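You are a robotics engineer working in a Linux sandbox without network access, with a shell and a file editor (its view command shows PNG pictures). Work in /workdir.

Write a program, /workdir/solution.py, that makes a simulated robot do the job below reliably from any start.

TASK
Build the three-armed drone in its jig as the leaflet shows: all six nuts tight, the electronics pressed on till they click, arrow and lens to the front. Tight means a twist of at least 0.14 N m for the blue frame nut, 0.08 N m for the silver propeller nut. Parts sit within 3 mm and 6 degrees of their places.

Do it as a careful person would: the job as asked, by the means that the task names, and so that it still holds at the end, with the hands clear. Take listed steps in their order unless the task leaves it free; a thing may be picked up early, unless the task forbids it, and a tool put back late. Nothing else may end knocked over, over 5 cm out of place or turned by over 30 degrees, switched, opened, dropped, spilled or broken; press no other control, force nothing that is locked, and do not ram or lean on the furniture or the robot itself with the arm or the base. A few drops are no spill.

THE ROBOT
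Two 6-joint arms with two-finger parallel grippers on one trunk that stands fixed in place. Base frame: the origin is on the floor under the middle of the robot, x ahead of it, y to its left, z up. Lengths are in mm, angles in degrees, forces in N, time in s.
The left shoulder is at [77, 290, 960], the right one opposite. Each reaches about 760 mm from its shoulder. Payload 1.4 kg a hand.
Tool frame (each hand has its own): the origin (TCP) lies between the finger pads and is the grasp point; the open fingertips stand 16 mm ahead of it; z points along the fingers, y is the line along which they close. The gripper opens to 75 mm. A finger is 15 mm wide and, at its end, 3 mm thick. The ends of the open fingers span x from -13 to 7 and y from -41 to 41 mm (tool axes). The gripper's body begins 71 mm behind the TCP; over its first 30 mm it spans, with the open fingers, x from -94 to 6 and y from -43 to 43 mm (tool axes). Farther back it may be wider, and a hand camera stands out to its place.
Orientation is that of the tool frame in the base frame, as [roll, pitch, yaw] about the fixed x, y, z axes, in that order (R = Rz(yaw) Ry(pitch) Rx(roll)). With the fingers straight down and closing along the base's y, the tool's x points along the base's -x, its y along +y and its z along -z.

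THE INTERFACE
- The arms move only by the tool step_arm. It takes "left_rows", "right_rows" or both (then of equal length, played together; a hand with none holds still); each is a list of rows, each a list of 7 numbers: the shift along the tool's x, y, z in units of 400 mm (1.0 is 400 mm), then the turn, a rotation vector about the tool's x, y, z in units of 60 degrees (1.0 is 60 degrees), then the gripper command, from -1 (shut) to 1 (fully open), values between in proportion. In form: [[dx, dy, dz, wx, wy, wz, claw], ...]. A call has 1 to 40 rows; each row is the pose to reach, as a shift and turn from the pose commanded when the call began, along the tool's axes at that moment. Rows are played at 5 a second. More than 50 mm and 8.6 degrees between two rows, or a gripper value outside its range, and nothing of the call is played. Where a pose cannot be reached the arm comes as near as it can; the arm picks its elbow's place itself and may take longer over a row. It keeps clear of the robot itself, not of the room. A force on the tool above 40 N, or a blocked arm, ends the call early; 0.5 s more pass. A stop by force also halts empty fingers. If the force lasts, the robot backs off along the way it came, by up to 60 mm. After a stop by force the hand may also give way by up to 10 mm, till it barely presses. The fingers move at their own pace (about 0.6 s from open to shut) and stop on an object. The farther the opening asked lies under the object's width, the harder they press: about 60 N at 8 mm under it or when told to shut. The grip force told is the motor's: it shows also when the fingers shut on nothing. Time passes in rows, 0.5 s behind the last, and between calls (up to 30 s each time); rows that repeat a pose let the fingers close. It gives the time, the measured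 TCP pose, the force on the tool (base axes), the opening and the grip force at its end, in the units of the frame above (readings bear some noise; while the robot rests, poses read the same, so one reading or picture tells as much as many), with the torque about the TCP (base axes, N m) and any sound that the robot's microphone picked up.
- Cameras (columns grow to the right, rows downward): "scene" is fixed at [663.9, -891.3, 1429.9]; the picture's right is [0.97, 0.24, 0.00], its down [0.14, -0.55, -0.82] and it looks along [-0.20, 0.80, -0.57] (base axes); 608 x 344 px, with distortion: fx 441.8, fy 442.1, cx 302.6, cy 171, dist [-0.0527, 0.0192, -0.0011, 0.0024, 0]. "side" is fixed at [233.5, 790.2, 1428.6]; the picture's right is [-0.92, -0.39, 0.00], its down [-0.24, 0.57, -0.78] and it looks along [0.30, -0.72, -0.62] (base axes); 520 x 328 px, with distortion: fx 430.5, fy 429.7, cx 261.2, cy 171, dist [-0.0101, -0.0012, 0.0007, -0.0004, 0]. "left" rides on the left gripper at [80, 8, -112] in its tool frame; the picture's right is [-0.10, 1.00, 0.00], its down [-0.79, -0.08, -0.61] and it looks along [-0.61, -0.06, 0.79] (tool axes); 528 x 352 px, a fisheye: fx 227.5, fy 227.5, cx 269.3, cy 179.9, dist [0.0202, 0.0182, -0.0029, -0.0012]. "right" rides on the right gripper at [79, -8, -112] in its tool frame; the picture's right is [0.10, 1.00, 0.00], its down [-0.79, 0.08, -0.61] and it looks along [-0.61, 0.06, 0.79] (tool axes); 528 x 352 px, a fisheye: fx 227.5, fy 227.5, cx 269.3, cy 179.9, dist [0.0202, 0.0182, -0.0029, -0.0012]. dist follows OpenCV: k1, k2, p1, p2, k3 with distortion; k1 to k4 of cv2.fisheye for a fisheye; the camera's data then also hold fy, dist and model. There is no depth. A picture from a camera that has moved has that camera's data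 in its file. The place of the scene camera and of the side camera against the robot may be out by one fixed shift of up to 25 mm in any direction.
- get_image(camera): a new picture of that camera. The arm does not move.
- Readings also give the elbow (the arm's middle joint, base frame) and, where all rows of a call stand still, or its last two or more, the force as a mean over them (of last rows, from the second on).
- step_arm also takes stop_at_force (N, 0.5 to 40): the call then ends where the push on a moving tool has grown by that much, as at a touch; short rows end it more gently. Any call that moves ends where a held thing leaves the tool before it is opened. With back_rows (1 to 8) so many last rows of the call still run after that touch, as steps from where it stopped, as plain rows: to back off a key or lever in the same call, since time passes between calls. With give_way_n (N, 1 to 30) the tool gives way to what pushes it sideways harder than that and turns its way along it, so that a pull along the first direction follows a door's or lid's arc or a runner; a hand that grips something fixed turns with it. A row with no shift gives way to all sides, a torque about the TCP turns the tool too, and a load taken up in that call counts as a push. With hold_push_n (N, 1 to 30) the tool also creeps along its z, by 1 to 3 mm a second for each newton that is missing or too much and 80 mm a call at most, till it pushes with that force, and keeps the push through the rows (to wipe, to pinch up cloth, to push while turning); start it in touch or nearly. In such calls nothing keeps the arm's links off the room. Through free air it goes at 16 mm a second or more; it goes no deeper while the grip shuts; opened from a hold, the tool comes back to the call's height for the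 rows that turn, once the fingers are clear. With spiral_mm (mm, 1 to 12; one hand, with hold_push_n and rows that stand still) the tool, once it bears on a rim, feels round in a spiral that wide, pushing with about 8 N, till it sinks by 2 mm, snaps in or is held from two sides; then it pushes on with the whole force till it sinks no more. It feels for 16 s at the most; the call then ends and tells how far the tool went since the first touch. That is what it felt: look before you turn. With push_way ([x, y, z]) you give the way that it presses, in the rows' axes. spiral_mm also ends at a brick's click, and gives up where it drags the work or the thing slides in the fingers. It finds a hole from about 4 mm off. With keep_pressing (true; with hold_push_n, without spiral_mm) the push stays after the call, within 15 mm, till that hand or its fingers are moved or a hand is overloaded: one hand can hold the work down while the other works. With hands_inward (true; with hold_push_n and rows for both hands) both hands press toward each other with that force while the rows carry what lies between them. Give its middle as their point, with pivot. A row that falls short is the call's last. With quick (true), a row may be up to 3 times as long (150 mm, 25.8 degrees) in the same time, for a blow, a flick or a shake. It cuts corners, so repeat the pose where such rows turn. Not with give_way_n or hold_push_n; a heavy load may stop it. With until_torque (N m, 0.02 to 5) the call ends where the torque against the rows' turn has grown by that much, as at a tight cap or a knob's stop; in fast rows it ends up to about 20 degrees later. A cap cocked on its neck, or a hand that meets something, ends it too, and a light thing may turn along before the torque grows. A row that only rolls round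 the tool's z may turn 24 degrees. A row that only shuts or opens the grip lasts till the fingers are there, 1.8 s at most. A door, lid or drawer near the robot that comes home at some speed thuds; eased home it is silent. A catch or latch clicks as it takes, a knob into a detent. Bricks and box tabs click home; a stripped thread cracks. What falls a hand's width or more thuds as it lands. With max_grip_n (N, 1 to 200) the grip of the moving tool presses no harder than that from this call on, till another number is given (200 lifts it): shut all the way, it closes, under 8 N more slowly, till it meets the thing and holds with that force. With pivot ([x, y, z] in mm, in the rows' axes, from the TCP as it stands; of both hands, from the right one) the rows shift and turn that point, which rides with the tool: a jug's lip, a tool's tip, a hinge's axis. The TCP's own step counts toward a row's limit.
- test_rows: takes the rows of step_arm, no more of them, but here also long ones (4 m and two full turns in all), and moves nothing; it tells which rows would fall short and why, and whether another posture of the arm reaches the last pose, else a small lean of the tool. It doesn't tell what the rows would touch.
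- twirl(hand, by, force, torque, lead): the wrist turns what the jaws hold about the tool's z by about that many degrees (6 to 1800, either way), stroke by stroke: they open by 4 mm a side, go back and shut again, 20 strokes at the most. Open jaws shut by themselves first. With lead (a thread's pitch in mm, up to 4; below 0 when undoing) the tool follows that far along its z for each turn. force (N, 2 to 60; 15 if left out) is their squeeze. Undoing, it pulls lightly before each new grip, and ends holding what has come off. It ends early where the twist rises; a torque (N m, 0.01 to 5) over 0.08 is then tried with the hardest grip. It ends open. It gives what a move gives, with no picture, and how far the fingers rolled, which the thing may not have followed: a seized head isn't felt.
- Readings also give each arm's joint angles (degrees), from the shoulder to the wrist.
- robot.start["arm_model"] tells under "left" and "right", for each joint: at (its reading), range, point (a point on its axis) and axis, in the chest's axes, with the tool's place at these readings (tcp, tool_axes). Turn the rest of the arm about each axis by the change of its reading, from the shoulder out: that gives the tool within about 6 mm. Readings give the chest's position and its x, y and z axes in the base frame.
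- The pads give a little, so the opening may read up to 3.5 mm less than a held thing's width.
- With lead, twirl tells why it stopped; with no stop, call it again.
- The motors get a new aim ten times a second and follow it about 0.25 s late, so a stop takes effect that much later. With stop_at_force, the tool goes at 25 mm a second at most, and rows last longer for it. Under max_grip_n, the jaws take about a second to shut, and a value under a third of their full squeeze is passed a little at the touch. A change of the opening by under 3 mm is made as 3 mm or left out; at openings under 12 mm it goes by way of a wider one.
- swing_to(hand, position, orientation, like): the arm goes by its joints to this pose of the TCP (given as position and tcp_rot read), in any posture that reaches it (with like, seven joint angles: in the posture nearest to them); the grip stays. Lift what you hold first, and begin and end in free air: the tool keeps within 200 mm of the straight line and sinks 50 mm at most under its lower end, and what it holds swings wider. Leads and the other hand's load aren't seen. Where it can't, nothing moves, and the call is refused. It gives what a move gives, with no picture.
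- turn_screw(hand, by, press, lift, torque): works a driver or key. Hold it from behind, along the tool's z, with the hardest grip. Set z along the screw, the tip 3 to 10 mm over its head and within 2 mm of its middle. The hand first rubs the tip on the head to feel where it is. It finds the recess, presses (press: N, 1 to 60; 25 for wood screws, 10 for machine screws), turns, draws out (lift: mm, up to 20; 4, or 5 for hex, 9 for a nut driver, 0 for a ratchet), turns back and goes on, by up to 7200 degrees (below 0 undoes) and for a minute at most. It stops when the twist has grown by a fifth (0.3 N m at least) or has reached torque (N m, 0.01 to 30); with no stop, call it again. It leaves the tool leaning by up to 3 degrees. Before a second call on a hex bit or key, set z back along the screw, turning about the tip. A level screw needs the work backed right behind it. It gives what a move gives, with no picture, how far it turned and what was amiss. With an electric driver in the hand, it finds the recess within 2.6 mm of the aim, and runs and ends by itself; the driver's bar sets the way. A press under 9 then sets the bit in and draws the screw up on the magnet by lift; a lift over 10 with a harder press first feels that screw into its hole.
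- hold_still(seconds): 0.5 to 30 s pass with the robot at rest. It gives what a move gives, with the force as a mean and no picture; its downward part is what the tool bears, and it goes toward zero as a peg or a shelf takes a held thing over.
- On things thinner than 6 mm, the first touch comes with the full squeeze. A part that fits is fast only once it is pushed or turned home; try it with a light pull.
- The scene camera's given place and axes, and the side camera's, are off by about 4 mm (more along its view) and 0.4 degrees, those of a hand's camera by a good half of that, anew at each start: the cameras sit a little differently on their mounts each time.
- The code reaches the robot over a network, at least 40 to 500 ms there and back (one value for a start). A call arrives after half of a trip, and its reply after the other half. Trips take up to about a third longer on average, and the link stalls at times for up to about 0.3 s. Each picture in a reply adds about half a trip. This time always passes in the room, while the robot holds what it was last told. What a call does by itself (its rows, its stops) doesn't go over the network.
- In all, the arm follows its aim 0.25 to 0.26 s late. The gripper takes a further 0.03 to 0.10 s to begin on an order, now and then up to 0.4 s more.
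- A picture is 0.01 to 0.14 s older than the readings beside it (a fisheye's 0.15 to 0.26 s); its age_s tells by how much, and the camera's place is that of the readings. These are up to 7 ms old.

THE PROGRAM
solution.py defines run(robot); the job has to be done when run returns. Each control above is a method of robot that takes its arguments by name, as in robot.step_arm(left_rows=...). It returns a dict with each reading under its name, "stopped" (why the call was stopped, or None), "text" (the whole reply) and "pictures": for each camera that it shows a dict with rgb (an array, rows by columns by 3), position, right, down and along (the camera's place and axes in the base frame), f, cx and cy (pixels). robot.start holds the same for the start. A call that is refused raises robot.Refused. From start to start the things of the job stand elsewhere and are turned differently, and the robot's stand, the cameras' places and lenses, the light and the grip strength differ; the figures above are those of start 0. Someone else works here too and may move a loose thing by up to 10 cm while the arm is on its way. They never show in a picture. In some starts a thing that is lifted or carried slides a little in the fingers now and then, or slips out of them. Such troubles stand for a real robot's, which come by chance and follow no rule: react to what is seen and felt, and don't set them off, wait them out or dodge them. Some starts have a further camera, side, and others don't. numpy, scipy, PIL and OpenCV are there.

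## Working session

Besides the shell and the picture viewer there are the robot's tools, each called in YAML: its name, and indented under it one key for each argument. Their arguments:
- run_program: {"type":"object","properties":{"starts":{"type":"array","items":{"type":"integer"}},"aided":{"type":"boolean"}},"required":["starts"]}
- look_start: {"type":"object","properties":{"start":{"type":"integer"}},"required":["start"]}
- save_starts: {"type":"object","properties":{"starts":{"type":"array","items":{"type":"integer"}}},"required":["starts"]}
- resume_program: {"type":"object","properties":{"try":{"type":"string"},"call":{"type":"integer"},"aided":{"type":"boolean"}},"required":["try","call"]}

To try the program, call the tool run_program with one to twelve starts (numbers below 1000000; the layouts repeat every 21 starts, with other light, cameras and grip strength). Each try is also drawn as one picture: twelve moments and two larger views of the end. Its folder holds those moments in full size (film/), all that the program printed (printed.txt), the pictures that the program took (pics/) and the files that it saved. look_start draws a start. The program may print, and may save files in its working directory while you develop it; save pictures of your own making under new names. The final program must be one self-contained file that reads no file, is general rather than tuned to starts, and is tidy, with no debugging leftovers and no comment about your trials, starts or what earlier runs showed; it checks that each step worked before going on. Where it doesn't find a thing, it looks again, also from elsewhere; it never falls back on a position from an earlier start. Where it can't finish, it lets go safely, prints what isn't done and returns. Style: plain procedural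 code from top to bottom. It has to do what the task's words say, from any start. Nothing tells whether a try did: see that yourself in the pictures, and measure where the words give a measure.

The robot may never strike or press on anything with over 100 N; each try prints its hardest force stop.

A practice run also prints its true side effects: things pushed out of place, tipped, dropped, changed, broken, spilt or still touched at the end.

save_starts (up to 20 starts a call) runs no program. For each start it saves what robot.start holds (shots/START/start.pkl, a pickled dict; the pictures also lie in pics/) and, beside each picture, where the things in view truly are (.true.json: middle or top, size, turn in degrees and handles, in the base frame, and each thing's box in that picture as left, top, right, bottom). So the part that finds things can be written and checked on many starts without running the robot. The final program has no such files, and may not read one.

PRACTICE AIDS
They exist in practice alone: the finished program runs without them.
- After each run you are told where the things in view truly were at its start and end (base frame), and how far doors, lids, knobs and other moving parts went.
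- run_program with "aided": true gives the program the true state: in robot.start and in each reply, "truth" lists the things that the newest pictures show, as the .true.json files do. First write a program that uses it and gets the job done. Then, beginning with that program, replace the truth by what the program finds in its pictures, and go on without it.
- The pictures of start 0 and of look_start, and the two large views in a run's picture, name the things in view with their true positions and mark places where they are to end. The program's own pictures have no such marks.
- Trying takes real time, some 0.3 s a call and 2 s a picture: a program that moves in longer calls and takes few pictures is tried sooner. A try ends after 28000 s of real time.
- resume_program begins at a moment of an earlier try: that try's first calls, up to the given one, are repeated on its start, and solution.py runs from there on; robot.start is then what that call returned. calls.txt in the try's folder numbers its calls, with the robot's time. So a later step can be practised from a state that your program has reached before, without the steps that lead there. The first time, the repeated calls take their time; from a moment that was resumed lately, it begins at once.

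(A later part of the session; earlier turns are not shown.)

run_program:
  starts: [17,18,3,11,13,5,6,7,10,12,14,15]
  aided: true

```text
start 17: the program ran to its end; ended at 141 s after 57 calls; force stops 0; side effects: none; picture: runs/034_start17/film.png
truly, at the start (base frame, mm): motor arm middle [375.0, -192.0, 764.0], turned -97.0 degrees; orange propeller middle [736.0, -125.0, 746.0], turned 179.0 degrees; motor arm middle [444.0, -150.0, 764.0], turned -85.0 degrees; orange propeller middle [619.0, -250.0, 746.0], turned -121.0 degrees; motor arm middle [541.0, -218.0, 764.0], turned -96.0 degrees; orange propeller middle [747.0, -12.0, 746.0], turned 68.0 degrees; upper frame plate middle [498.0, 390.0, 765.0], turned 133.0 degrees; blue frame nut middle [386.0, 240.0, 748.0], turned -110.0 degrees; blue frame nut middle [475.0, 182.0, 748.0], turned -77.0 degrees; blue frame nut middle [457.0, 227.0, 748.0], turned -169.0 degrees; silver propeller nut middle [587.0, -17.0, 751.0], turned -65.0 degrees; silver propeller nut middle [511.0, -89.0, 751.0], turned -83.0 degrees; silver propeller nut middle [644.0, 9.0, 751.0], turned -55.0 degrees; flight controller middle [594.0, -86.0, 749.0], turned -170.0 degrees; flight battery middle [646.0, 290.0, 751.0], turned -120.0 degrees; nose camera middle [384.0, 74.0, 752.0], turned 117.0 degrees
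truly, at the end (base frame, mm): motor arm middle [375.0, -192.0, 764.0], turned -97.0 degrees; orange propeller middle [728.0, -131.0, 749.0], turned 174.0 degrees; motor arm middle [444.0, -150.0, 764.0], turned -85.0 degrees; orange propeller middle [619.0, -250.0, 746.0], turned -121.0 degrees; motor arm middle [541.0, -218.0, 764.0], turned -96.0 degrees; orange propeller middle [747.0, -12.0, 746.0], turned 68.0 degrees; upper frame plate middle [498.0, 390.0, 765.0], turned 133.0 degrees; blue frame nut middle [386.0, 240.0, 748.0], turned -110.0 degrees; blue frame nut middle [475.0, 182.0, 748.0], turned -77.0 degrees; blue frame nut middle [457.0, 227.0, 748.0], turned -169.0 degrees; silver propeller nut middle [587.0, -17.0, 751.0], turned -65.0 degrees; silver propeller nut middle [511.0, -89.0, 751.0], turned -83.0 degrees; silver propeller nut middle [644.0, 9.0, 751.0], turned -55.0 degrees; flight controller middle [594.0, -86.0, 749.0], turned -170.0 degrees; flight battery middle [646.0, 290.0, 751.0], turned -120.0 degrees; nose camera middle [384.0, 74.0, 752.0], turned 117.0 degrees

start 18: the program ran to its end; ended at 152 s after 54 calls; force stops 0; side effects: none; picture: runs/034_start18/film.png
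truly, at the start (base frame, mm): motor arm middle [461.0, 86.0, 764.0], turned -32.0 degrees; orange propeller middle [659.0, 272.0, 746.0], turned -41.0 degrees; motor arm middle [557.0, 104.0, 764.0], turned -46.0 degrees; orange propeller middle [802.0, 248.0, 746.0], turned 152.0 degrees; motor arm middle [629.0, 195.0, 764.0], turned -18.0 degrees; orange propeller middle [705.0, 93.0, 746.0], turned -143.0 degrees; upper frame plate middle [122.0, 518.0, 760.0], turned 151.0 degrees; blue frame nut middle [246.0, 357.0, 748.0], turned -16.0 degrees; blue frame nut middle [331.0, 184.0, 748.0], turned -59.0 degrees; blue frame nut middle [266.0, 279.0, 748.0], turned -71.0 degrees; silver propeller nut middle [473.0, 435.0, 751.0], turned -40.0 degrees; silver propeller nut middle [551.0, 366.0, 751.0], turned -48.0 degrees; silver propeller nut middle [565.0, 451.0, 751.0], turned -25.0 degrees; flight controller middle [295.0, 337.0, 749.0], turned 148.0 degrees; flight battery middle [340.0, 524.0, 751.0], turned 53.0 degrees; nose camera middle [353.0, 232.0, 752.0], turned 73.0 degrees
truly, at the end (base frame, mm): motor arm middle [461.0, 86.0, 764.0], turned -32.0 degrees; orange propeller middle [659.0, 272.0, 746.0], turned -41.0 degrees; motor arm middle [556.0, 105.0, 764.0], turned -47.0 degrees; orange propeller middle [802.0, 248.0, 746.0], turned 152.0 degrees; motor arm middle [629.0, 195.0, 764.0], turned -18.0 degrees; orange propeller middle [700.0, 88.0, 746.0], turned -135.0 degrees; upper frame plate middle [122.0, 518.0, 760.0], turned 151.0 degrees; blue frame nut middle [246.0, 357.0, 748.0], turned -16.0 degrees; blue frame nut middle [331.0, 184.0, 748.0], turned -59.0 degrees; blue frame nut middle [266.0, 279.0, 748.0], turned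 -71.0 degrees; silver propeller nut middle [473.0, 435.0, 751.0], turned -40.0 degrees; silver propeller nut middle [551.0, 366.0, 751.0], turned -48.0 degrees; silver propeller nut middle [565.0, 451.0, 751.0], turned -25.0 degrees; flight controller middle [295.0, 337.0, 749.0], turned 148.0 degrees; flight battery middle [340.0, 524.0, 751.0], turned 53.0 degrees; nose camera middle [353.0, 232.0, 752.0], turned 73.0 degrees

start 3: the program ran to its end; ended at 143 s after 64 calls; force stops 0; side effects: none; picture: runs/034_start3/film.png
truly, at the start (base frame, mm): motor arm middle [335.0, -224.0, 764.0], turned -88.0 degrees; orange propeller middle [489.0, -358.0, 745.0], turned -110.0 degrees; motor arm middle [419.0, -246.0, 764.0], turned -86.0 degrees; orange propeller middle [652.0, -270.0, 746.0], turned -66.0 degrees; motor arm middle [469.0, -222.0, 764.0], turned -90.0 degrees; orange propeller middle [391.0, -100.0, 746.0], turned -134.0 degrees; upper frame plate middle [355.0, 324.0, 766.0], turned -15.0 degrees; blue frame nut middle [411.0, 132.0, 748.0], turned -89.0 degrees; blue frame nut middle [344.0, 15.0, 748.0], turned 42.0 degrees; blue frame nut middle [341.0, 52.0, 748.0], turned -90.0 degrees; silver propeller nut middle [538.0, -106.0, 751.0], turned -80.0 degrees; silver propeller nut middle [604.0, -106.0, 751.0], turned -88.0 degrees; silver propeller nut middle [514.0, -149.0, 751.0], turned -123.0 degrees; flight controller middle [688.0, 1.0, 749.0], turned -163.0 degrees; flight battery middle [664.0, 129.0, 751.0], turned -146.0 degrees; nose camera middle [584.0, 150.0, 752.0], turned -84.0 degrees
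truly, at the end (base frame, mm): motor arm middle [335.0, -224.0, 764.0], turned -88.0 degrees; orange propeller middle [489.0, -358.0, 745.0], turned -110.0 degrees; motor arm middle [419.0, -246.0, 764.0], turned -86.0 degrees; orange propeller middle [652.0, -270.0, 746.0], turned -66.0 degrees; motor arm middle [469.0, -222.0, 764.0], turned -90.0 degrees; orange propeller middle [391.0, -100.0, 746.0], turned -134.0 degrees; upper frame plate middle [355.0, 324.0, 766.0], turned -15.0 degrees; blue frame nut middle [411.0, 132.0, 748.0], turned -89.0 degrees; blue frame nut middle [344.0, 15.0, 748.0], turned 42.0 degrees; blue frame nut middle [341.0, 52.0, 748.0], turned -90.0 degrees; silver propeller nut middle [538.0, -106.0, 751.0], turned -80.0 degrees; silver propeller nut middle [604.0, -106.0, 751.0], turned -88.0 degrees; silver propeller nut middle [514.0, -149.0, 751.0], turned -123.0 degrees; flight controller middle [684.0, -3.0, 749.0], turned -157.0 degrees; flight battery middle [664.0, 129.0, 751.0], turned -146.0 degrees; nose camera middle [584.0, 150.0, 752.0], turned -84.0 degrees

start 11: the program ran to its end; ended at 148 s after 63 calls; force stops 0; side effects: none; picture: runs/034_start11/film.png
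truly, at the start (base frame, mm): motor arm middle [356.0, -261.0, 764.0], turned -89.0 degrees; orange propeller middle [586.0, -358.0, 746.0], turned 112.0 degrees; motor arm middle [402.0, -302.0, 764.0], turned -92.0 degrees; orange propeller middle [677.0, -212.0, 746.0], turned 34.0 degrees; motor arm middle [472.0, -255.0, 764.0], turned 99.0 degrees; orange propeller middle [675.0, -362.0, 746.0], turned -66.0 degrees; upper frame plate middle [502.0, 302.0, 764.0], turned 124.0 degrees; blue frame nut middle [332.0, 115.0, 748.0], turned -119.0 degrees; blue frame nut middle [372.0, 94.0, 748.0], turned 90.0 degrees; blue frame nut middle [428.0, 108.0, 748.0], turned -79.0 degrees; silver propeller nut middle [535.0, -146.0, 751.0], turned -105.0 degrees; silver propeller nut middle [585.0, -112.0, 751.0], turned -161.0 degrees; silver propeller nut middle [642.0, -108.0, 751.0], turned -87.0 degrees; flight controller middle [533.0, -254.0, 749.0], turned 88.0 degrees; flight battery middle [687.0, -12.0, 751.0], turned -14.0 degrees; nose camera middle [342.0, -130.0, 752.0], turned 169.0 degrees
truly, at the end (base frame, mm): motor arm middle [356.0, -261.0, 764.0], turned -89.0 degrees; orange propeller middle [586.0, -358.0, 746.0], turned 112.0 degrees; motor arm middle [402.0, -302.0, 764.0], turned -92.0 degrees; orange propeller middle [677.0, -212.0, 746.0], turned 34.0 degrees; motor arm middle [472.0, -255.0, 764.0], turned 99.0 degrees; orange propeller middle [675.0, -362.0, 746.0], turned -66.0 degrees; upper frame plate middle [502.0, 302.0, 764.0], turned 124.0 degrees; blue frame nut middle [332.0, 115.0, 748.0], turned -119.0 degrees; blue frame nut middle [372.0, 94.0, 748.0], turned 90.0 degrees; blue frame nut middle [428.0, 108.0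, 748.0], turned -79.0 degrees; silver propeller nut middle [535.0, -146.0, 751.0], turned -105.0 degrees; silver propeller nut middle [585.0, -112.0, 751.0], turned -161.0 degrees; silver propeller nut middle [642.0, -108.0, 751.0], turned -87.0 degrees; flight controller middle [533.0, -254.0, 749.0], turned 88.0 degrees; flight battery middle [729.0, -133.0, 749.0], turned -69.0 degrees; nose camera middle [342.0, -130.0, 752.0], turned 169.0 degrees

start 13: the program ran to its end; ended at 171 s after 68 calls; force stops 0; side effects: none; picture: runs/034_start13/film.png
truly, at the start (base frame, mm): motor arm middle [328.0, -279.0, 764.0], turned -83.0 degrees; orange propeller middle [441.0, -214.0, 746.0], turned 1.0 degrees; motor arm middle [407.0, -306.0, 764.0], turned -77.0 degrees; orange propeller middle [700.0, -328.0, 745.0], turned 27.0 degrees; motor arm middle [532.0, -285.0, 764.0], turned -92.0 degrees; orange propeller middle [522.0, -468.0, 744.0], turned 170.0 degrees; upper frame plate middle [519.0, 273.0, 760.0], turned 25.0 degrees; blue frame nut middle [382.0, 5.0, 748.0], turned -44.0 degrees; blue frame nut middle [383.0, -93.0, 748.0], turned -96.0 degrees; blue frame nut middle [338.0, -1.0, 748.0], turned -108.0 degrees; silver propeller nut middle [613.0, -141.0, 751.0], turned -70.0 degrees; silver propeller nut middle [590.0, -263.0, 751.0], turned -121.0 degrees; silver propeller nut middle [650.0, -124.0, 751.0], turned 106.0 degrees; flight controller middle [699.0, -41.0, 749.0], turned -40.0 degrees; flight battery middle [550.0, 122.0, 751.0], turned -48.0 degrees; nose camera middle [340.0, -136.0, 752.0], turned 1.0 degrees
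truly, at the end (base frame, mm): motor arm middle [328.0, -279.0, 764.0], turned -83.0 degrees; orange propeller middle [441.0, -214.0, 746.0], turned 1.0 degrees; motor arm middle [407.0, -306.0, 764.0], turned -77.0 degrees; orange propeller middle [700.0, -328.0, 745.0], turned 27.0 degrees; motor arm middle [532.0, -285.0, 764.0], turned -92.0 degrees; orange propeller middle [522.0, -468.0, 744.0], turned 170.0 degrees; upper frame plate middle [519.0, 273.0, 760.0], turned 25.0 degrees; blue frame nut middle [382.0, 5.0, 748.0], turned -44.0 degrees; blue frame nut middle [383.0, -93.0, 748.0], turned -96.0 degrees; blue frame nut middle [338.0, -1.0, 748.0], turned -108.0 degrees; silver propeller nut middle [613.0, -141.0, 751.0], turned -70.0 degrees; silver propeller nut middle [590.0, -263.0, 751.0], turned -121.0 degrees; silver propeller nut middle [650.0, -124.0, 751.0], turned 106.0 degrees; flight controller middle [699.0, -41.0, 749.0], turned -40.0 degrees; flight battery middle [550.0, 122.0, 751.0], turned -48.0 degrees; nose camera middle [340.0, -136.0, 752.0], turned 1.0 degrees

start 5: the program ran to its end; ended at 143 s after 63 calls; force stops 0; side effects: none; picture: runs/034_start5/film.png
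truly, at the start (base frame, mm): motor arm middle [341.0, -192.0, 764.0], turned -95.0 degrees; orange propeller middle [698.0, -22.0, 746.0], turned 149.0 degrees; motor arm middle [427.0, -256.0, 764.0], turned -86.0 degrees; orange propeller middle [556.0, -315.0, 746.0], turned -118.0 degrees; motor arm middle [484.0, -236.0, 764.0], turned 93.0 degrees; orange propeller middle [665.0, -188.0, 746.0], turned 4.0 degrees; upper frame plate middle [402.0, 331.0, 766.0], turned -23.0 degrees; blue frame nut middle [371.0, 153.0, 748.0], turned -96.0 degrees; blue frame nut middle [330.0, 96.0, 748.0], turned -170.0 degrees; blue frame nut middle [359.0, 51.0, 748.0], turned -85.0 degrees; silver propeller nut middle [577.0, -60.0, 751.0], turned -7.0 degrees; silver propeller nut middle [574.0, -105.0, 751.0], turned -117.0 degrees; silver propeller nut middle [661.0, 49.0, 751.0], turned -81.0 degrees; flight controller middle [328.0, -66.0, 749.0], turned -177.0 degrees; flight battery middle [678.0, 121.0, 751.0], turned 168.0 degrees; nose camera middle [410.0, -151.0, 752.0], turned 77.0 degrees
truly, at the end (base frame, mm): motor arm middle [341.0, -192.0, 764.0], turned -95.0 degrees; orange propeller middle [694.0, -26.0, 746.0], turned 149.0 degrees; motor arm middle [427.0, -256.0, 764.0], turned -86.0 degrees; orange propeller middle [556.0, -315.0, 746.0], turned -118.0 degrees; motor arm middle [484.0, -236.0, 764.0], turned 93.0 degrees; orange propeller middle [665.0, -188.0, 746.0], turned 4.0 degrees; upper frame plate middle [402.0, 331.0, 766.0], turned -23.0 degrees; blue frame nut middle [371.0, 153.0, 748.0], turned -96.0 degrees; blue frame nut middle [330.0, 96.0, 748.0], turned -170.0 degrees; blue frame nut middle [359.0, 51.0, 748.0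], turned -85.0 degrees; silver propeller nut middle [577.0, -60.0, 751.0], turned -7.0 degrees; silver propeller nut middle [574.0, -105.0, 751.0], turned -117.0 degrees; silver propeller nut middle [661.0, 49.0, 751.0], turned -81.0 degrees; flight controller middle [328.0, -66.0, 749.0], turned -177.0 degrees; flight battery middle [678.0, 121.0, 751.0], turned 168.0 degrees; nose camera middle [410.0, -151.0, 752.0], turned 77.0 degrees

start 6: the program ran to its end; ended at 190 s after 75 calls; force stops 0; side effects: none; picture: runs/034_start6/film.png
truly, at the start (base frame, mm): motor arm middle [341.0, -222.0, 764.0], turned -93.0 degrees; orange propeller middle [525.0, -308.0, 746.0], turned 94.0 degrees; motor arm middle [420.0, -147.0, 764.0], turned -90.0 degrees; orange propeller middle [712.0, -122.0, 744.0], turned -86.0 degrees; motor arm middle [464.0, -212.0, 764.0], turned -91.0 degrees; orange propeller middle [704.0, 54.0, 744.0], turned 125.0 degrees; upper frame plate middle [423.0, 366.0, 761.0], turned -176.0 degrees; blue frame nut middle [419.0, 111.0, 748.0], turned -88.0 degrees; blue frame nut middle [352.0, 124.0, 748.0], turned 79.0 degrees; blue frame nut middle [385.0, 74.0, 748.0], turned -15.0 degrees; silver propeller nut middle [524.0, -69.0, 751.0], turned -155.0 degrees; silver propeller nut middle [591.0, -123.0, 751.0], turned 15.0 degrees; silver propeller nut middle [622.0, -88.0, 751.0], turned -82.0 degrees; flight controller middle [569.0, 318.0, 749.0], turned 132.0 degrees; flight battery middle [574.0, 255.0, 751.0], turned -173.0 degrees; nose camera middle [547.0, 125.0, 752.0], turned 35.0 degrees
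truly, at the end (base frame, mm): motor arm middle [341.0, -222.0, 764.0], turned -93.0 degrees; orange propeller middle [525.0, -308.0, 746.0], turned 94.0 degrees; motor arm middle [420.0, -147.0, 764.0], turned -90.0 degrees; orange propeller middle [702.0, -124.0, 744.0], turned -88.0 degrees; motor arm middle [464.0, -212.0, 764.0], turned -91.0 degrees; orange propeller middle [702.0, 58.0, 744.0], turned 122.0 degrees; upper frame plate middle [423.0, 366.0, 761.0], turned -176.0 degrees; blue frame nut middle [419.0, 111.0, 748.0], turned -88.0 degrees; blue frame nut middle [352.0, 124.0, 748.0], turned 79.0 degrees; blue frame nut middle [385.0, 74.0, 748.0], turned -15.0 degrees; silver propeller nut middle [524.0, -69.0, 751.0], turned -155.0 degrees; silver propeller nut middle [591.0, -123.0, 751.0], turned 15.0 degrees; silver propeller nut middle [622.0, -88.0, 751.0], turned -82.0 degrees; flight controller middle [569.0, 318.0, 749.0], turned 132.0 degrees; flight battery middle [574.0, 255.0, 751.0], turned -173.0 degrees; nose camera middle [547.0, 125.0, 752.0], turned 35.0 degrees

start 7: the program ran to its end; ended at 162 s after 73 calls; force stops 0; side effects: none; picture: runs/034_start7/film.png
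truly, at the start (base frame, mm): motor arm middle [347.0, -153.0, 764.0], turned -96.0 degrees; orange propeller middle [585.0, -321.0, 745.0], turned -12.0 degrees; motor arm middle [411.0, -214.0, 764.0], turned -75.0 degrees; orange propeller middle [295.0, -145.0, 745.0], turned -88.0 degrees; motor arm middle [487.0, -186.0, 764.0], turned -91.0 degrees; orange propeller middle [570.0, -207.0, 746.0], turned 70.0 degrees; upper frame plate middle [422.0, 372.0, 765.0], turned 156.0 degrees; blue frame nut middle [391.0, 168.0, 748.0], turned 124.0 degrees; blue frame nut middle [403.0, 209.0, 748.0], turned -73.0 degrees; blue frame nut middle [353.0, 14.0, 748.0], turned -61.0 degrees; silver propeller nut middle [579.0, 31.0, 751.0], turned -97.0 degrees; silver propeller nut middle [527.0, -20.0, 751.0], turned -66.0 degrees; silver propeller nut middle [642.0, -26.0, 751.0], turned -68.0 degrees; flight controller middle [332.0, -41.0, 749.0], turned 130.0 degrees; flight battery middle [606.0, 141.0, 751.0], turned 167.0 degrees; nose camera middle [547.0, -93.0, 752.0], turned 155.0 degrees
truly, at the end (base frame, mm): motor arm middle [347.0, -153.0, 764.0], turned -96.0 degrees; orange propeller middle [585.0, -321.0, 745.0], turned -12.0 degrees; motor arm middle [411.0, -214.0, 764.0], turned -75.0 degrees; orange propeller middle [295.0, -145.0, 745.0], turned -88.0 degrees; motor arm middle [487.0, -186.0, 764.0], turned -91.0 degrees; orange propeller middle [570.0, -207.0, 746.0], turned 70.0 degrees; upper frame plate middle [422.0, 372.0, 765.0], turned 156.0 degrees; blue frame nut middle [391.0, 168.0, 748.0], turned 124.0 degrees; blue frame nut middle [403.0, 209.0, 748.0], turned -73.0 degrees; blue frame nut middle [353.0, 14.0, 748.0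], turned -61.0 degrees; silver propeller nut middle [579.0, 31.0, 751.0], turned -97.0 degrees; silver propeller nut middle [527.0, -20.0, 751.0], turned -66.0 degrees; silver propeller nut middle [642.0, -26.0, 751.0], turned -68.0 degrees; flight controller middle [332.0, -41.0, 749.0], turned 130.0 degrees; flight battery middle [606.0, 141.0, 751.0], turned 167.0 degrees; nose camera middle [547.0, -93.0, 752.0], turned 155.0 degrees

start 10: the program ran to its end; ended at 192 s after 75 calls; force stops 0; side effects: none; picture: runs/034_start10/film.png
truly, at the start (base frame, mm): motor arm middle [356.0, -328.0, 764.0], turned 84.0 degrees; orange propeller middle [730.0, -347.0, 744.0], turned -129.0 degrees; motor arm middle [422.0, -325.0, 764.0], turned -92.0 degrees; orange propeller middle [394.0, -471.0, 745.0], turned -177.0 degrees; motor arm middle [568.0, -294.0, 764.0], turned -107.0 degrees; orange propeller middle [651.0, -230.0, 746.0], turned 86.0 degrees; upper frame plate middle [452.0, 164.0, 765.0], turned -175.0 degrees; blue frame nut middle [323.0, 99.0, 748.0], turned -74.0 degrees; blue frame nut middle [334.0, -17.0, 748.0], turned 67.0 degrees; blue frame nut middle [375.0, -9.0, 748.0], turned 109.0 degrees; silver propeller nut middle [530.0, -156.0, 751.0], turned -98.0 degrees; silver propeller nut middle [539.0, -192.0, 751.0], turned -58.0 degrees; silver propeller nut middle [592.0, -159.0, 751.0], turned -110.0 degrees; flight controller middle [383.0, -186.0, 749.0], turned 1.0 degrees; flight battery middle [574.0, 192.0, 751.0], turned -73.0 degrees; nose camera middle [655.0, 60.0, 752.0], turned -13.0 degrees
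truly, at the end (base frame, mm): motor arm middle [356.0, -328.0, 764.0], turned 84.0 degrees; orange propeller middle [711.0, -342.0, 744.0], turned -123.0 degrees; motor arm middle [422.0, -325.0, 764.0], turned -92.0 degrees; orange propeller middle [394.0, -471.0, 745.0], turned -177.0 degrees; motor arm middle [568.0, -294.0, 764.0], turned -107.0 degrees; orange propeller middle [651.0, -230.0, 746.0], turned 86.0 degrees; upper frame plate middle [452.0, 164.0, 765.0], turned -175.0 degrees; blue frame nut middle [323.0, 99.0, 748.0], turned -74.0 degrees; blue frame nut middle [334.0, -17.0, 748.0], turned 67.0 degrees; blue frame nut middle [375.0, -9.0, 748.0], turned 109.0 degrees; silver propeller nut middle [530.0, -156.0, 751.0], turned -98.0 degrees; silver propeller nut middle [539.0, -192.0, 751.0], turned -58.0 degrees; silver propeller nut middle [592.0, -159.0, 751.0], turned -110.0 degrees; flight controller middle [383.0, -186.0, 749.0], turned 1.0 degrees; flight battery middle [574.0, 192.0, 751.0], turned -73.0 degrees; nose camera middle [655.0, 60.0, 752.0], turned -13.0 degrees

start 12: the program ran to its end; ended at 93 s after 43 calls; force stops 0; side effects: none; picture: runs/034_start12/film.png
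truly, at the start (base frame, mm): motor arm middle [348.0, -227.0, 764.0], turned -104.0 degrees; orange propeller middle [339.0, -93.0, 746.0], turned 3.0 degrees; motor arm middle [412.0, -218.0, 764.0], turned -88.0 degrees; orange propeller middle [639.0, -129.0, 746.0], turned 87.0 degrees; motor arm middle [555.0, -246.0, 764.0], turned -72.0 degrees; orange propeller middle [529.0, -364.0, 744.0], turned 169.0 degrees; upper frame plate middle [427.0, 290.0, 768.0], turned -7.0 degrees; blue frame nut middle [362.0, 173.0, 748.0], turned 130.0 degrees; blue frame nut middle [414.0, 130.0, 748.0], turned -65.0 degrees; blue frame nut middle [378.0, 49.0, 748.0], turned -64.0 degrees; silver propeller nut middle [548.0, -86.0, 751.0], turned -52.0 degrees; silver propeller nut middle [613.0, -39.0, 751.0], turned -145.0 degrees; silver propeller nut middle [668.0, 52.0, 751.0], turned 150.0 degrees; flight controller middle [603.0, 193.0, 749.0], turned -69.0 degrees; flight battery middle [360.0, -28.0, 751.0], turned -20.0 degrees; nose camera middle [324.0, 248.0, 752.0], turned -51.0 degrees
truly, at the end (base frame, mm): motor arm middle [348.0, -227.0, 764.0], turned -104.0 degrees; orange propeller middle [339.0, -93.0, 746.0], turned 3.0 degrees; motor arm middle [412.0, -218.0, 764.0], turned -88.0 degrees; orange propeller middle [639.0, -129.0, 746.0], turned 87.0 degrees; motor arm middle [555.0, -246.0, 764.0], turned -72.0 degrees; orange propeller middle [529.0, -364.0, 744.0], turned 169.0 degrees; upper frame plate middle [427.0, 290.0, 768.0], turned -7.0 degrees; blue frame nut middle [362.0, 173.0, 748.0], turned 130.0 degrees; blue frame nut middle [414.0, 130.0, 748.0], turned -65.0 degrees; blue frame nut middle [378.0, 49.0, 748.0],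 turned -64.0 degrees; silver propeller nut middle [548.0, -86.0, 751.0], turned -52.0 degrees; silver propeller nut middle [613.0, -39.0, 751.0], turned -145.0 degrees; silver propeller nut middle [668.0, 52.0, 751.0], turned 150.0 degrees; flight controller middle [603.0, 193.0, 749.0], turned -69.0 degrees; flight battery middle [360.0, -28.0, 751.0], turned -20.0 degrees; nose camera middle [324.0, 248.0, 752.0], turned -51.0 degrees

start 14: the program ran to its end; ended at 185 s after 78 calls; force stops 0; side effects: none; picture: runs/034_start14/film.png
truly, at the start (base frame, mm): motor arm middle [339.0, -146.0, 764.0], turned -107.0 degrees; orange propeller middle [431.0, -346.0, 746.0], turned 158.0 degrees; motor arm middle [404.0, -226.0, 764.0], turned -88.0 degrees; orange propeller middle [564.0, -170.0, 746.0], turned -166.0 degrees; motor arm middle [473.0, -204.0, 764.0], turned -93.0 degrees; orange propeller middle [680.0, 92.0, 746.0], turned 111.0 degrees; upper frame plate middle [515.0, 336.0, 765.0], turned -4.0 degrees; blue frame nut middle [342.0, 170.0, 748.0], turned -112.0 degrees; blue frame nut middle [390.0, 147.0, 748.0], turned 54.0 degrees; blue frame nut middle [356.0, -53.0, 748.0], turned -78.0 degrees; silver propeller nut middle [536.0, -105.0, 751.0], turned -73.0 degrees; silver propeller nut middle [647.0, -105.0, 751.0], turned -68.0 degrees; silver propeller nut middle [656.0, -63.0, 751.0], turned -77.0 degrees; flight controller middle [655.0, -194.0, 749.0], turned 117.0 degrees; flight battery middle [678.0, 224.0, 751.0], turned 105.0 degrees; nose camera middle [705.0, -63.0, 750.0], turned -37.0 degrees
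truly, at the end (base frame, mm): motor arm middle [339.0, -146.0, 764.0], turned -107.0 degrees; orange propeller middle [431.0, -346.0, 746.0], turned 158.0 degrees; motor arm middle [404.0, -226.0, 764.0], turned -88.0 degrees; orange propeller middle [564.0, -170.0, 746.0], turned -166.0 degrees; motor arm middle [473.0, -204.0, 764.0], turned -93.0 degrees; orange propeller middle [670.0, 90.0, 749.0], turned 103.0 degrees; upper frame plate middle [515.0, 336.0, 765.0], turned -4.0 degrees; blue frame nut middle [342.0, 170.0, 748.0], turned -112.0 degrees; blue frame nut middle [390.0, 147.0, 748.0], turned 54.0 degrees; blue frame nut middle [356.0, -53.0, 748.0], turned -78.0 degrees; silver propeller nut middle [536.0, -105.0, 751.0], turned -73.0 degrees; silver propeller nut middle [647.0, -105.0, 751.0], turned -68.0 degrees; silver propeller nut middle [656.0, -63.0, 751.0], turned -77.0 degrees; flight controller middle [655.0, -194.0, 749.0], turned 117.0 degrees; flight battery middle [678.0, 224.0, 751.0], turned 105.0 degrees; nose camera middle [708.0, -74.0, 750.0], turned -33.0 degrees

start 15: the program ran to its end; ended at 170 s after 71 calls; force stops 0; side effects: none; picture: runs/034_start15/film.png
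truly, at the start (base frame, mm): motor arm middle [347.0, -135.0, 764.0], turned -96.0 degrees; orange propeller middle [504.0, -389.0, 746.0], turned 156.0 degrees; motor arm middle [410.0, -220.0, 764.0], turned -77.0 degrees; orange propeller middle [722.0, -344.0, 744.0], turned -179.0 degrees; motor arm middle [543.0, -254.0, 764.0], turned -62.0 degrees; orange propeller middle [623.0, -235.0, 746.0], turned -85.0 degrees; upper frame plate middle [450.0, 288.0, 766.0], turned -84.0 degrees; blue frame nut middle [387.0, 44.0, 748.0], turned -105.0 degrees; blue frame nut middle [447.0, 168.0, 748.0], turned -109.0 degrees; blue frame nut middle [337.0, 16.0, 748.0], turned 61.0 degrees; silver propeller nut middle [551.0, -108.0, 751.0], turned -93.0 degrees; silver propeller nut middle [641.0, -150.0, 751.0], turned -135.0 degrees; silver propeller nut middle [688.0, -34.0, 751.0], turned -77.0 degrees; flight controller middle [637.0, 128.0, 749.0], turned 91.0 degrees; flight battery middle [315.0, 202.0, 751.0], turned 83.0 degrees; nose camera middle [313.0, -243.0, 752.0], turned 7.0 degrees
truly, at the end (base frame, mm): motor arm middle [347.0, -135.0, 764.0], turned -96.0 degrees; orange propeller middle [504.0, -389.0, 746.0], turned 156.0 degrees; motor arm middle [410.0, -220.0, 764.0], turned -77.0 degrees; orange propeller middle [706.0, -345.0, 744.0], turned 175.0 degrees; motor arm middle [543.0, -254.0, 764.0], turned -62.0 degrees; orange propeller middle [623.0, -235.0, 746.0], turned -85.0 degrees; upper frame plate middle [450.0, 288.0, 766.0], turned -84.0 degrees; blue frame nut middle [387.0, 44.0, 748.0], turned -105.0 degrees; blue frame nut middle [447.0, 168.0, 748.0], turned -109.0 degrees; blue frame nut middle [337.0, 16.0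, 748.0], turned 61.0 degrees; silver propeller nut middle [551.0, -108.0, 751.0], turned -93.0 degrees; silver propeller nut middle [641.0, -150.0, 751.0], turned -135.0 degrees; silver propeller nut middle [677.0, -41.0, 750.0], turned -49.0 degrees; flight controller middle [637.0, 128.0, 749.0], turned 91.0 degrees; flight battery middle [315.0, 202.0, 751.0], turned 83.0 degrees; nose camera middle [313.0, -243.0, 752.0], turned 7.0 degrees
```

```bash
cd /workdir; for s in 17 18 3 11 13 5 6 7 10 12 14 15; do echo "== $s"; grep -A400 MISSING runs/034_start$s/log.txt | grep -v "sight\|DUMP\|TIME\|     no" | sed 's/ T \[.*//' | cut -c1-150; done
```

```text
== 17
MISSING {}
SETBACK no way to reach the propeller 42
RAKE propeller right [-0.  0.  8.] 42.0 [-87.14 -22.53   0.  ]
  rake down lag [ 0.01  0.67  3.02 -0.28 -0.27  0.16] F [-0.3  0.   0.1]
   [ 0.04  0.68 -1.   -0.28 -0.27  0.18] [ 0.17 -1.34 -0.67 -1.93  0.01 -0.17]
  raked lag [13.75  6.14 14.43  1.04 -3.28 -0.06] F [1.7 0.8 0.1]
RESULT propeller lost
== 18
MISSING {}
SETBACK no way to reach the propeller 43
RAKE propeller left [ 0. -0.  8.] 36.0 [-66.58 -60.56   0.  ]
  rake down lag [ 0.06 -0.74  4.85 -0.31 -0.14 -0.01] F [-0.3 -0.4  0.3]
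   [ 0.08 -0.75  0.86 -0.31 -0.14 -0.01] [-0.61 -0.2  -1.07  0.5  -1.08  0.55]
  raked lag [13.03  5.94 13.01  0.36 -3.01  1.22] F [0.5 1.2 1.3]
  found propeller 0.67 0.99 [698.87  88.47 741.82] 46.27 0.41
RESULT propeller 676.49 672.98 [  -6.05   -5.6    -0.2     0.14   -1.1  -171.9 ]
== 3
MISSING {}
RAKE controller right [ 0.  0. 14.] 42.0 [-45.43 -65.85   0.  ]
HEARD 44 94.6 ['stops so far: 1']
HEARD 45 96.8 ['stops so far: 1']
HEARD 47 99.9 ['stops so far: 1']
  rake down lag [ 0.28  0.02  4.76 -0.02 -0.04  0.01] F [-0.2 -1.5  0.7]
   [ 0.32  0.03  0.75 -0.02 -0.04  0.01] [ 0.03 -0.03 -1.62  1.2   0.41  0.54]
HEARD 48 105.0 ['stops so far: 1']
  raked lag [ 4.51  8.95  8.66  1.65 -1.62  1.06] F [0.7 1.5 0.6]
HEARD 50 106.5 ['stops so far: 1']
HEARD 51 108.8 ['stops so far: 1']
HEARD 52 113.9 ['stops so far: 1']
  found controller 0.68 0.88 [687.94  -3.01 742.29] -69.37 1.23
RESULT controller 698.04 694.63 [-2.63 -2.39  0.17  1.13 -0.7   4.29]
RAKE controller right [ 0.  0. 14.] 42.0 [-42.68 -61.67   0.  ]
HEARD 54 119.2 ['stops so far: 1']
HEARD 55 121.5 ['stops so far: 1']
HEARD 57 124.6 ['stops so far: 1']
  rake down lag [ 0.64  0.07  5.18 -0.01 -0.44  0.09] F [ 0.2 -0.1  0.8]
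   [ 0.7   0.09  1.14 -0.01 -0.43  0.1 ] [-0.31  0.5  -0.57  0.07  1.05  0.31]
HEARD 58 129.4 ['stops so far: 1']
  raked lag [ 4.5   8.67  8.42  1.79 -1.68  1.15] F [1.9 1.8 0.1]
HEARD 60 131.0 ['stops so far: 1']
HEARD 61 133.2 ['stops so far: 1']
HEARD 62 138.3 ['stops so far: 1']
  found controller 0.68 0.92 [685.72  -5.51 742.08] -67.35 0.94
RESULT controller 694.57 691.56 [-2.22 -2.49 -0.21 -0.43  0.01  2.02]
HEARD 64 143.2 ['stops so far: 1']
== 11
MISSING {}
RAKE battery right [ 0.   0.  17.5] 39.0 [ 37.66 -81.74   0.  ]
  rake down lag [ 3.3   0.05  5.73  0.43 -0.54 -0.26] F [ 0.1 -1.7  0.4]
   [ 3.3   0.08  1.64  0.42 -0.53 -0.26] [-0.32 -0.38  0.62 -0.01  0.68  0.11]
  raked lag [10.48 12.98 24.08  1.63 -3.82  0.85] F [1.  1.6 0.5]
  found battery 0.79 0.75 [712.31 -75.21 741.58] 37.37 1.65
RESULT battery 689.78 689.95 [ 25.41 -64.02  -0.14  -1.57   1.84 -38.54]
RAKE battery right [-0.   0.  17.5] 39.0 [ 27.69 -80.36   0.  ]
  rake down lag [ 2.44 -0.81  5.22  0.24 -0.29 -0.06] F [-1.   1.   0.5]
   [ 2.45 -0.8   1.17  0.24 -0.29 -0.06] [ 1.02  0.24 -0.78 -1.19 -0.74  0.35]
  raked lag [ 8.81 13.53 22.99  1.3  -2.96  1.11] F [-4.8 -0.2  2.5]
  found battery 0.76 0.75 [ 724.56 -134.28  741.85] 20.57 0.76
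RESULT battery 690.99 684.91 [ 12.25 -59.07   0.27   0.12  -0.91 -16.79]
== 13
MISSING {}
RAKE controller left [ 0. -0. 14.] 51.0 [-2.98 89.95  0.  ]
  rake down lag [ 0.95 -1.96  5.61 -0.4  -0.31  0.09] F [0.3 0.2 0.1]
   [ 1.01 -1.98  1.55 -0.39 -0.31  0.09] [-0.89  2.08 -1.05 -0.04  3.57  1.36]
  raked lag [  3.64 -19.63  12.94  -1.84  -2.36  -2.64] F [-2.2 -1.8  2.5]
  found controller 0.68 0.92 [700.12 -40.76 741.98] 50.34 1.95
RESULT controller 690.8 690.63 [-0.86  1.55  0.2   0.6   0.62  1.22]
RAKE controller left [ 0.  0. 14.] 51.0 [-3.1  89.95  0.  ]
  rake down lag [ 2.05  0.38  4.68 -0.23 -0.25  0.02] F [-1.5  1.5  0.9]
   [ 2.08  0.36  0.63 -0.22 -0.24  0.02] [-1.4  -1.35 -1.59 -0.76  2.78 -0.32]
  raked lag [  3.4  -20.18  14.45  -2.11  -2.66  -2.53] F [-1.  -2.4  3.2]
  found controller 0.67 0.92 [700.21 -40.45 742.17] 50.89 2.22
RESULT controller 688.82 690.82 [0.08 0.31 0.19 0.4  0.2  0.55]
== 5
MISSING {}
RAKE propeller right [-0. -0.  8.] 42.0 [-44.69 -60.23   0.  ]
  rake down lag [ 1.17  0.68  3.98 -0.15 -0.29 -0.03] F [-0.3 -1.4 -0.6]
   [ 1.18  0.68 -0.02 -0.16 -0.29 -0.03] [ 0.06 -0.76 -1.38  2.43  4.19 -2.73]
  raked lag [10.93 11.58 14.73  1.62 -3.15  0.92] F [2.5 1.8 0.7]
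  found propeller 0.6 0.86 [694.28 -27.88 742.14] 145.84 1.01
RESULT propeller 695.51 690.18 [-4.15 -4.45  0.05  0.36 -1.39 -4.64]
RAKE propeller right [ 0. -0.  8.] 39.0 [-10.62 -89.37   0.  ]
  rake down lag [ 0.49  1.11  5.84 -0.21 -0.41  0.27] F [0.  0.2 0.3]
   [ 0.52  1.11  1.84 -0.22 -0.4   0.27] [-0.55  0.54  0.13  0.54  0.89  0.2 ]
  raked lag [ 3.3  18.48 12.73  2.73 -2.04  2.22] F [3.1 2.6 0.6]
  found propeller 0.61 0.93 [694.46 -27.94 742.27] 148.2 0.87
RESULT propeller 689.89 690.33 [ 0.18 -0.06  0.13 -0.14  0.1   2.36]
== 6
MISSING {}
RAKE propeller left [30.   0.   3.5] 33.0 [-56.69  69.9    0.  ]
  rake down lag [ 1.38  0.48  3.67 -0.13 -0.15 -0.04] F [1.  0.  0.5]
   [ 1.36  0.49 -0.35 -0.13 -0.15 -0.04] [ 1.75 -1.59 -0.07  0.7  -0.8  -0.  ]
  raked lag [ 11.36 -12.99  14.87  -2.36  -2.94  -1.24] F [ 1.  -1.8  2.4]
  found propeller 0.83 0.95 [700.09  54.96 741.81] 121.49 0.57
RESULT propeller 689.57 685.39 [-1.8   0.84 -0.01 -0.41  0.52 -2.94]
RAKE propeller left [30.  -0.   3.5] 33.0 [-56.7   69.89   0.  ]
  rake down lag [-0.04 -0.56  4.1  -0.   -0.09 -0.06] F [-1.2  0.3  0.5]
   [-0.01 -0.56  0.11 -0.   -0.09 -0.06] [ 1.05 -1.26  0.1   1.42 -1.03  0.6 ]
  raked lag [ 12.38 -13.54  14.61  -2.28  -3.46  -1.21] F [ 1.9 -1.7  1.2]
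  found propeller 0.83 0.94 [700.26  58.41 741.83] 121.28 0.56
RESULT propeller 686.82 684.32 [ 0.17  3.45  0.02 -0.02 -0.01 -0.21]
RAKE propeller right [0. 0. 8.] 36.0 [-63.49 -63.79   0.  ]
  rake down lag [ 2.12 -0.33  3.43 -0.01 -0.51  0.14] F [ 0.3 -0.1  0.2]
   [ 2.08 -0.34 -0.54 -0.02 -0.5   0.14] [ 3.29  2.89 -1.29  1.41  0.37  0.42]
  raked lag [11.75 12.64 12.24  1.99 -3.13  1.16] F [2.3 1.3 1.9]
  found propeller 0.69 0.92 [ 699.33 -126.6   742.25] 92.4 0.87
RESULT propeller 676.42 662.43 [-9.83 -2.16  0.02 -0.13  0.24 -1.98]
== 7
MISSING {'propeller nut': 1}
RAKE antenna left [ 0.  0. 51.] 36.0 [-19.41  87.88   0.  ]
  rake down lag [-1.06 -0.49 -2.79  0.05  0.13 -0.13] F [-1.7 -0.3  0.7]
   [-16.43   5.54  -7.84   0.06   0.12  -0.13] [ 0.66  0.68  0.9  -1.22  0.35  0.8 ]
  raked lag [-2.67  0.44 -5.74  0.57  0.9   0.3 ] F [ 1.7 -1.2  0.4]
  found propeller nut 0.75 0.59 [585.59  25.26 742.09] 2.9 0.05
RESULT antenna 679.48 593.07 [-121.87  -70.02    0.04    0.3     0.35    1.62]
RAKE GPS right [ 0.   0.  19.5] 36.0 [-84.73 -30.34   0.  ]
  rake down lag [ 1.07 -0.71  5.58  0.02 -0.21  0.04] F [ 0.4 -0.1  0.3]
   [ 1.13 -0.7   1.55  0.02 -0.21  0.04] [-3.72  3.92 -2.77  0.76  2.1   1.52]
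  raked lag [-1.05  2.24 -2.85  0.16  0.39 -0.06] F [1.4 1.2 0.4]
  found GPS 0.79 0.51 [685.57 -71.75 741.92] 1.1 0.21
RESULT GPS 676.86 665.91 [-13.7   -0.67   0.     0.37  -0.32   1.22]
== 10
MISSING {'battery': 1, 'antenna': 1}
RAKE propeller right [0. 0. 8.] 33.0 [-89.73   6.92   0.  ]
  rake down lag [ 5.26  1.67 11.33  0.07 -1.57  0.2 ] F [-0.2  0.4 -0.5]
   [ 3.85  1.91  7.35  0.07 -1.55  0.21] [ 3.59 -0.62 -1.11 -0.51 -0.11 -0.18]
  raked lag [ 6.68  2.19  3.77  0.05 -1.03  0.1 ] F [ 1.4  1.  -0.1]
  found propeller 0.75 0.98 [ 738.08 -352.36  741.98] 47.98 0.77
RESULT propeller 670.83 680.1 [12.85 -1.08 -0.1  -0.17  0.22 -2.67]
RAKE propeller right [ 0. -0.  8.] 36.0 [-89.73   6.93   0.  ]
  rake down lag [ 1.88  0.32  2.93 -0.33 -0.6   0.13] F [0.5 0.5 1. ]
   [ 1.55  0.37 -1.04 -0.33 -0.59  0.13] [-2.6  -0.09 -0.72  0.29 -0.01  0.07]
  raked lag [14.94  2.68 12.6  -0.1  -3.34  0.05] F [ 2.8  0.3 -0.2]
  found propeller 0.73 0.93 [ 707.23 -346.09  741.74] 58.38 0.56
RESULT propeller 677.52 648.87 [-30.85   6.28  -0.24   0.25   0.64  10.4 ]
== 12
MISSING {'propeller nut': 1}
== 14
MISSING {}
RAKE camera right [-0.   0.  20.8] 39.0 [-13.61 -78.83   0.  ]
  rake down lag [ 0.85  0.58  4.    0.05 -0.36  0.17] F [-1.  -0.1  1. ]
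   [ 0.91  0.6  -0.06  0.05 -0.35  0.18] [ 4.58 -0.45 -1.94 -0.99 -3.36  4.93]
  raked lag [ 1.85  8.75  5.5   1.3  -0.61  1.16] F [2.3 0.7 0.7]
  found camera 0.83 0.76 [712.27 -59.78 742.12] 50.32 0.4
RESULT camera 693.07 695.1 [ 5.74  2.29  0.16  0.52 -0.03  2.34]
RAKE camera right [ 0.   0.  20.8] 42.0 [-15.29 -88.69   0.  ]
  rake down lag [ 0.82 -0.38  4.71 -0.12 -0.26 -0.12] F [-3.7  0.2  1.6]
   [ 0.85 -0.39  0.7  -0.12 -0.26 -0.11] [ 1.44 -0.18 -1.96 -2.43 -1.92  0.08]
  raked lag [ 0.89  8.51  4.18  1.3  -0.4   1.1 ] F [2.1 0.3 0.1]
  found camera 0.85 0.77 [710.4  -74.51 742.01] 55.5 0.69
RESULT camera 696.39 688.38 [ -1.87 -14.73  -0.11  -0.18  -0.42   5.18]
RAKE propeller left [0. 0. 8.] 30.0 [-85.26  28.81   0.  ]
  rake down lag [-0.11 -0.32  5.73 -0.31 -0.21  0.02] F [-1.3  0.7  0.4]
   [-0.05 -0.35  1.65 -0.31 -0.21  0.04] [0.24 0.75 1.06 0.22 0.83 0.17]
  raked lag [12.32 -3.63  9.54 -0.82 -2.69 -0.22] F [ 1.7 -0.6  0.6]
RESULT propeller lost
== 15
MISSING {}
RAKE propeller nut right [ 0.  0. 19.] 39.0 [-54.27 -71.8    0.  ]
  rake down lag [ 0.4   2.29  4.84  0.01 -0.32  0.26] F [ 0.  -0.1  0.7]
   [ 0.44  2.28  0.81  0.   -0.32  0.26] [ 0.81 -0.25 -0.91 -0.07 -0.09 -0.51]
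  raked lag [ 3.04  5.07  2.09  0.43 -0.8   0.27] F [ 3.   0.5 -0.1]
RESULT propeller nut lost
RAKE propeller right [0. 0. 8.] 33.0 [-89.79   6.12   0.  ]
  rake down lag [-0.39  0.72  3.63 -0.3  -0.06  0.13] F [-1.1  1.  -0.1]
   [-0.36  0.73 -0.39 -0.3  -0.07  0.14] [ 2.63 -1.7  -2.97 -1.03 -0.02 -0.12]
  raked lag [13.86  1.77 10.05  0.04 -3.11  0.01] F [ 1.6 -0.1 -0.1]
  found propeller 0.82 0.92 [ 700.66 -346.88  741.62] 175.22 2.03
RESULT propeller 663.34 642.37 [-18.41  -1.93  -0.42   4.13  -0.01 173.92]
```

```bash
cd /workdir; cat mk.sh; wc -l src/*.py dev/xlib2.py
```

```text
#!/bin/bash
cd /workdir; cat src/*.py dev/xlib2.py "$@" > solution.py
    56 src/a_base.py
    79 src/b_solids.py
    95 src/c_models.py
   238 src/d_vision.py
    47 src/e_kinematics.py
   242 src/f_motion.py
   145 src/g_finding.py
   328 src/h_planning.py
   380 src/i_handling.py
   133 src/j_survey.py
   162 src/k_build.py
    58 dev/xlib2.py
  1963 total
```

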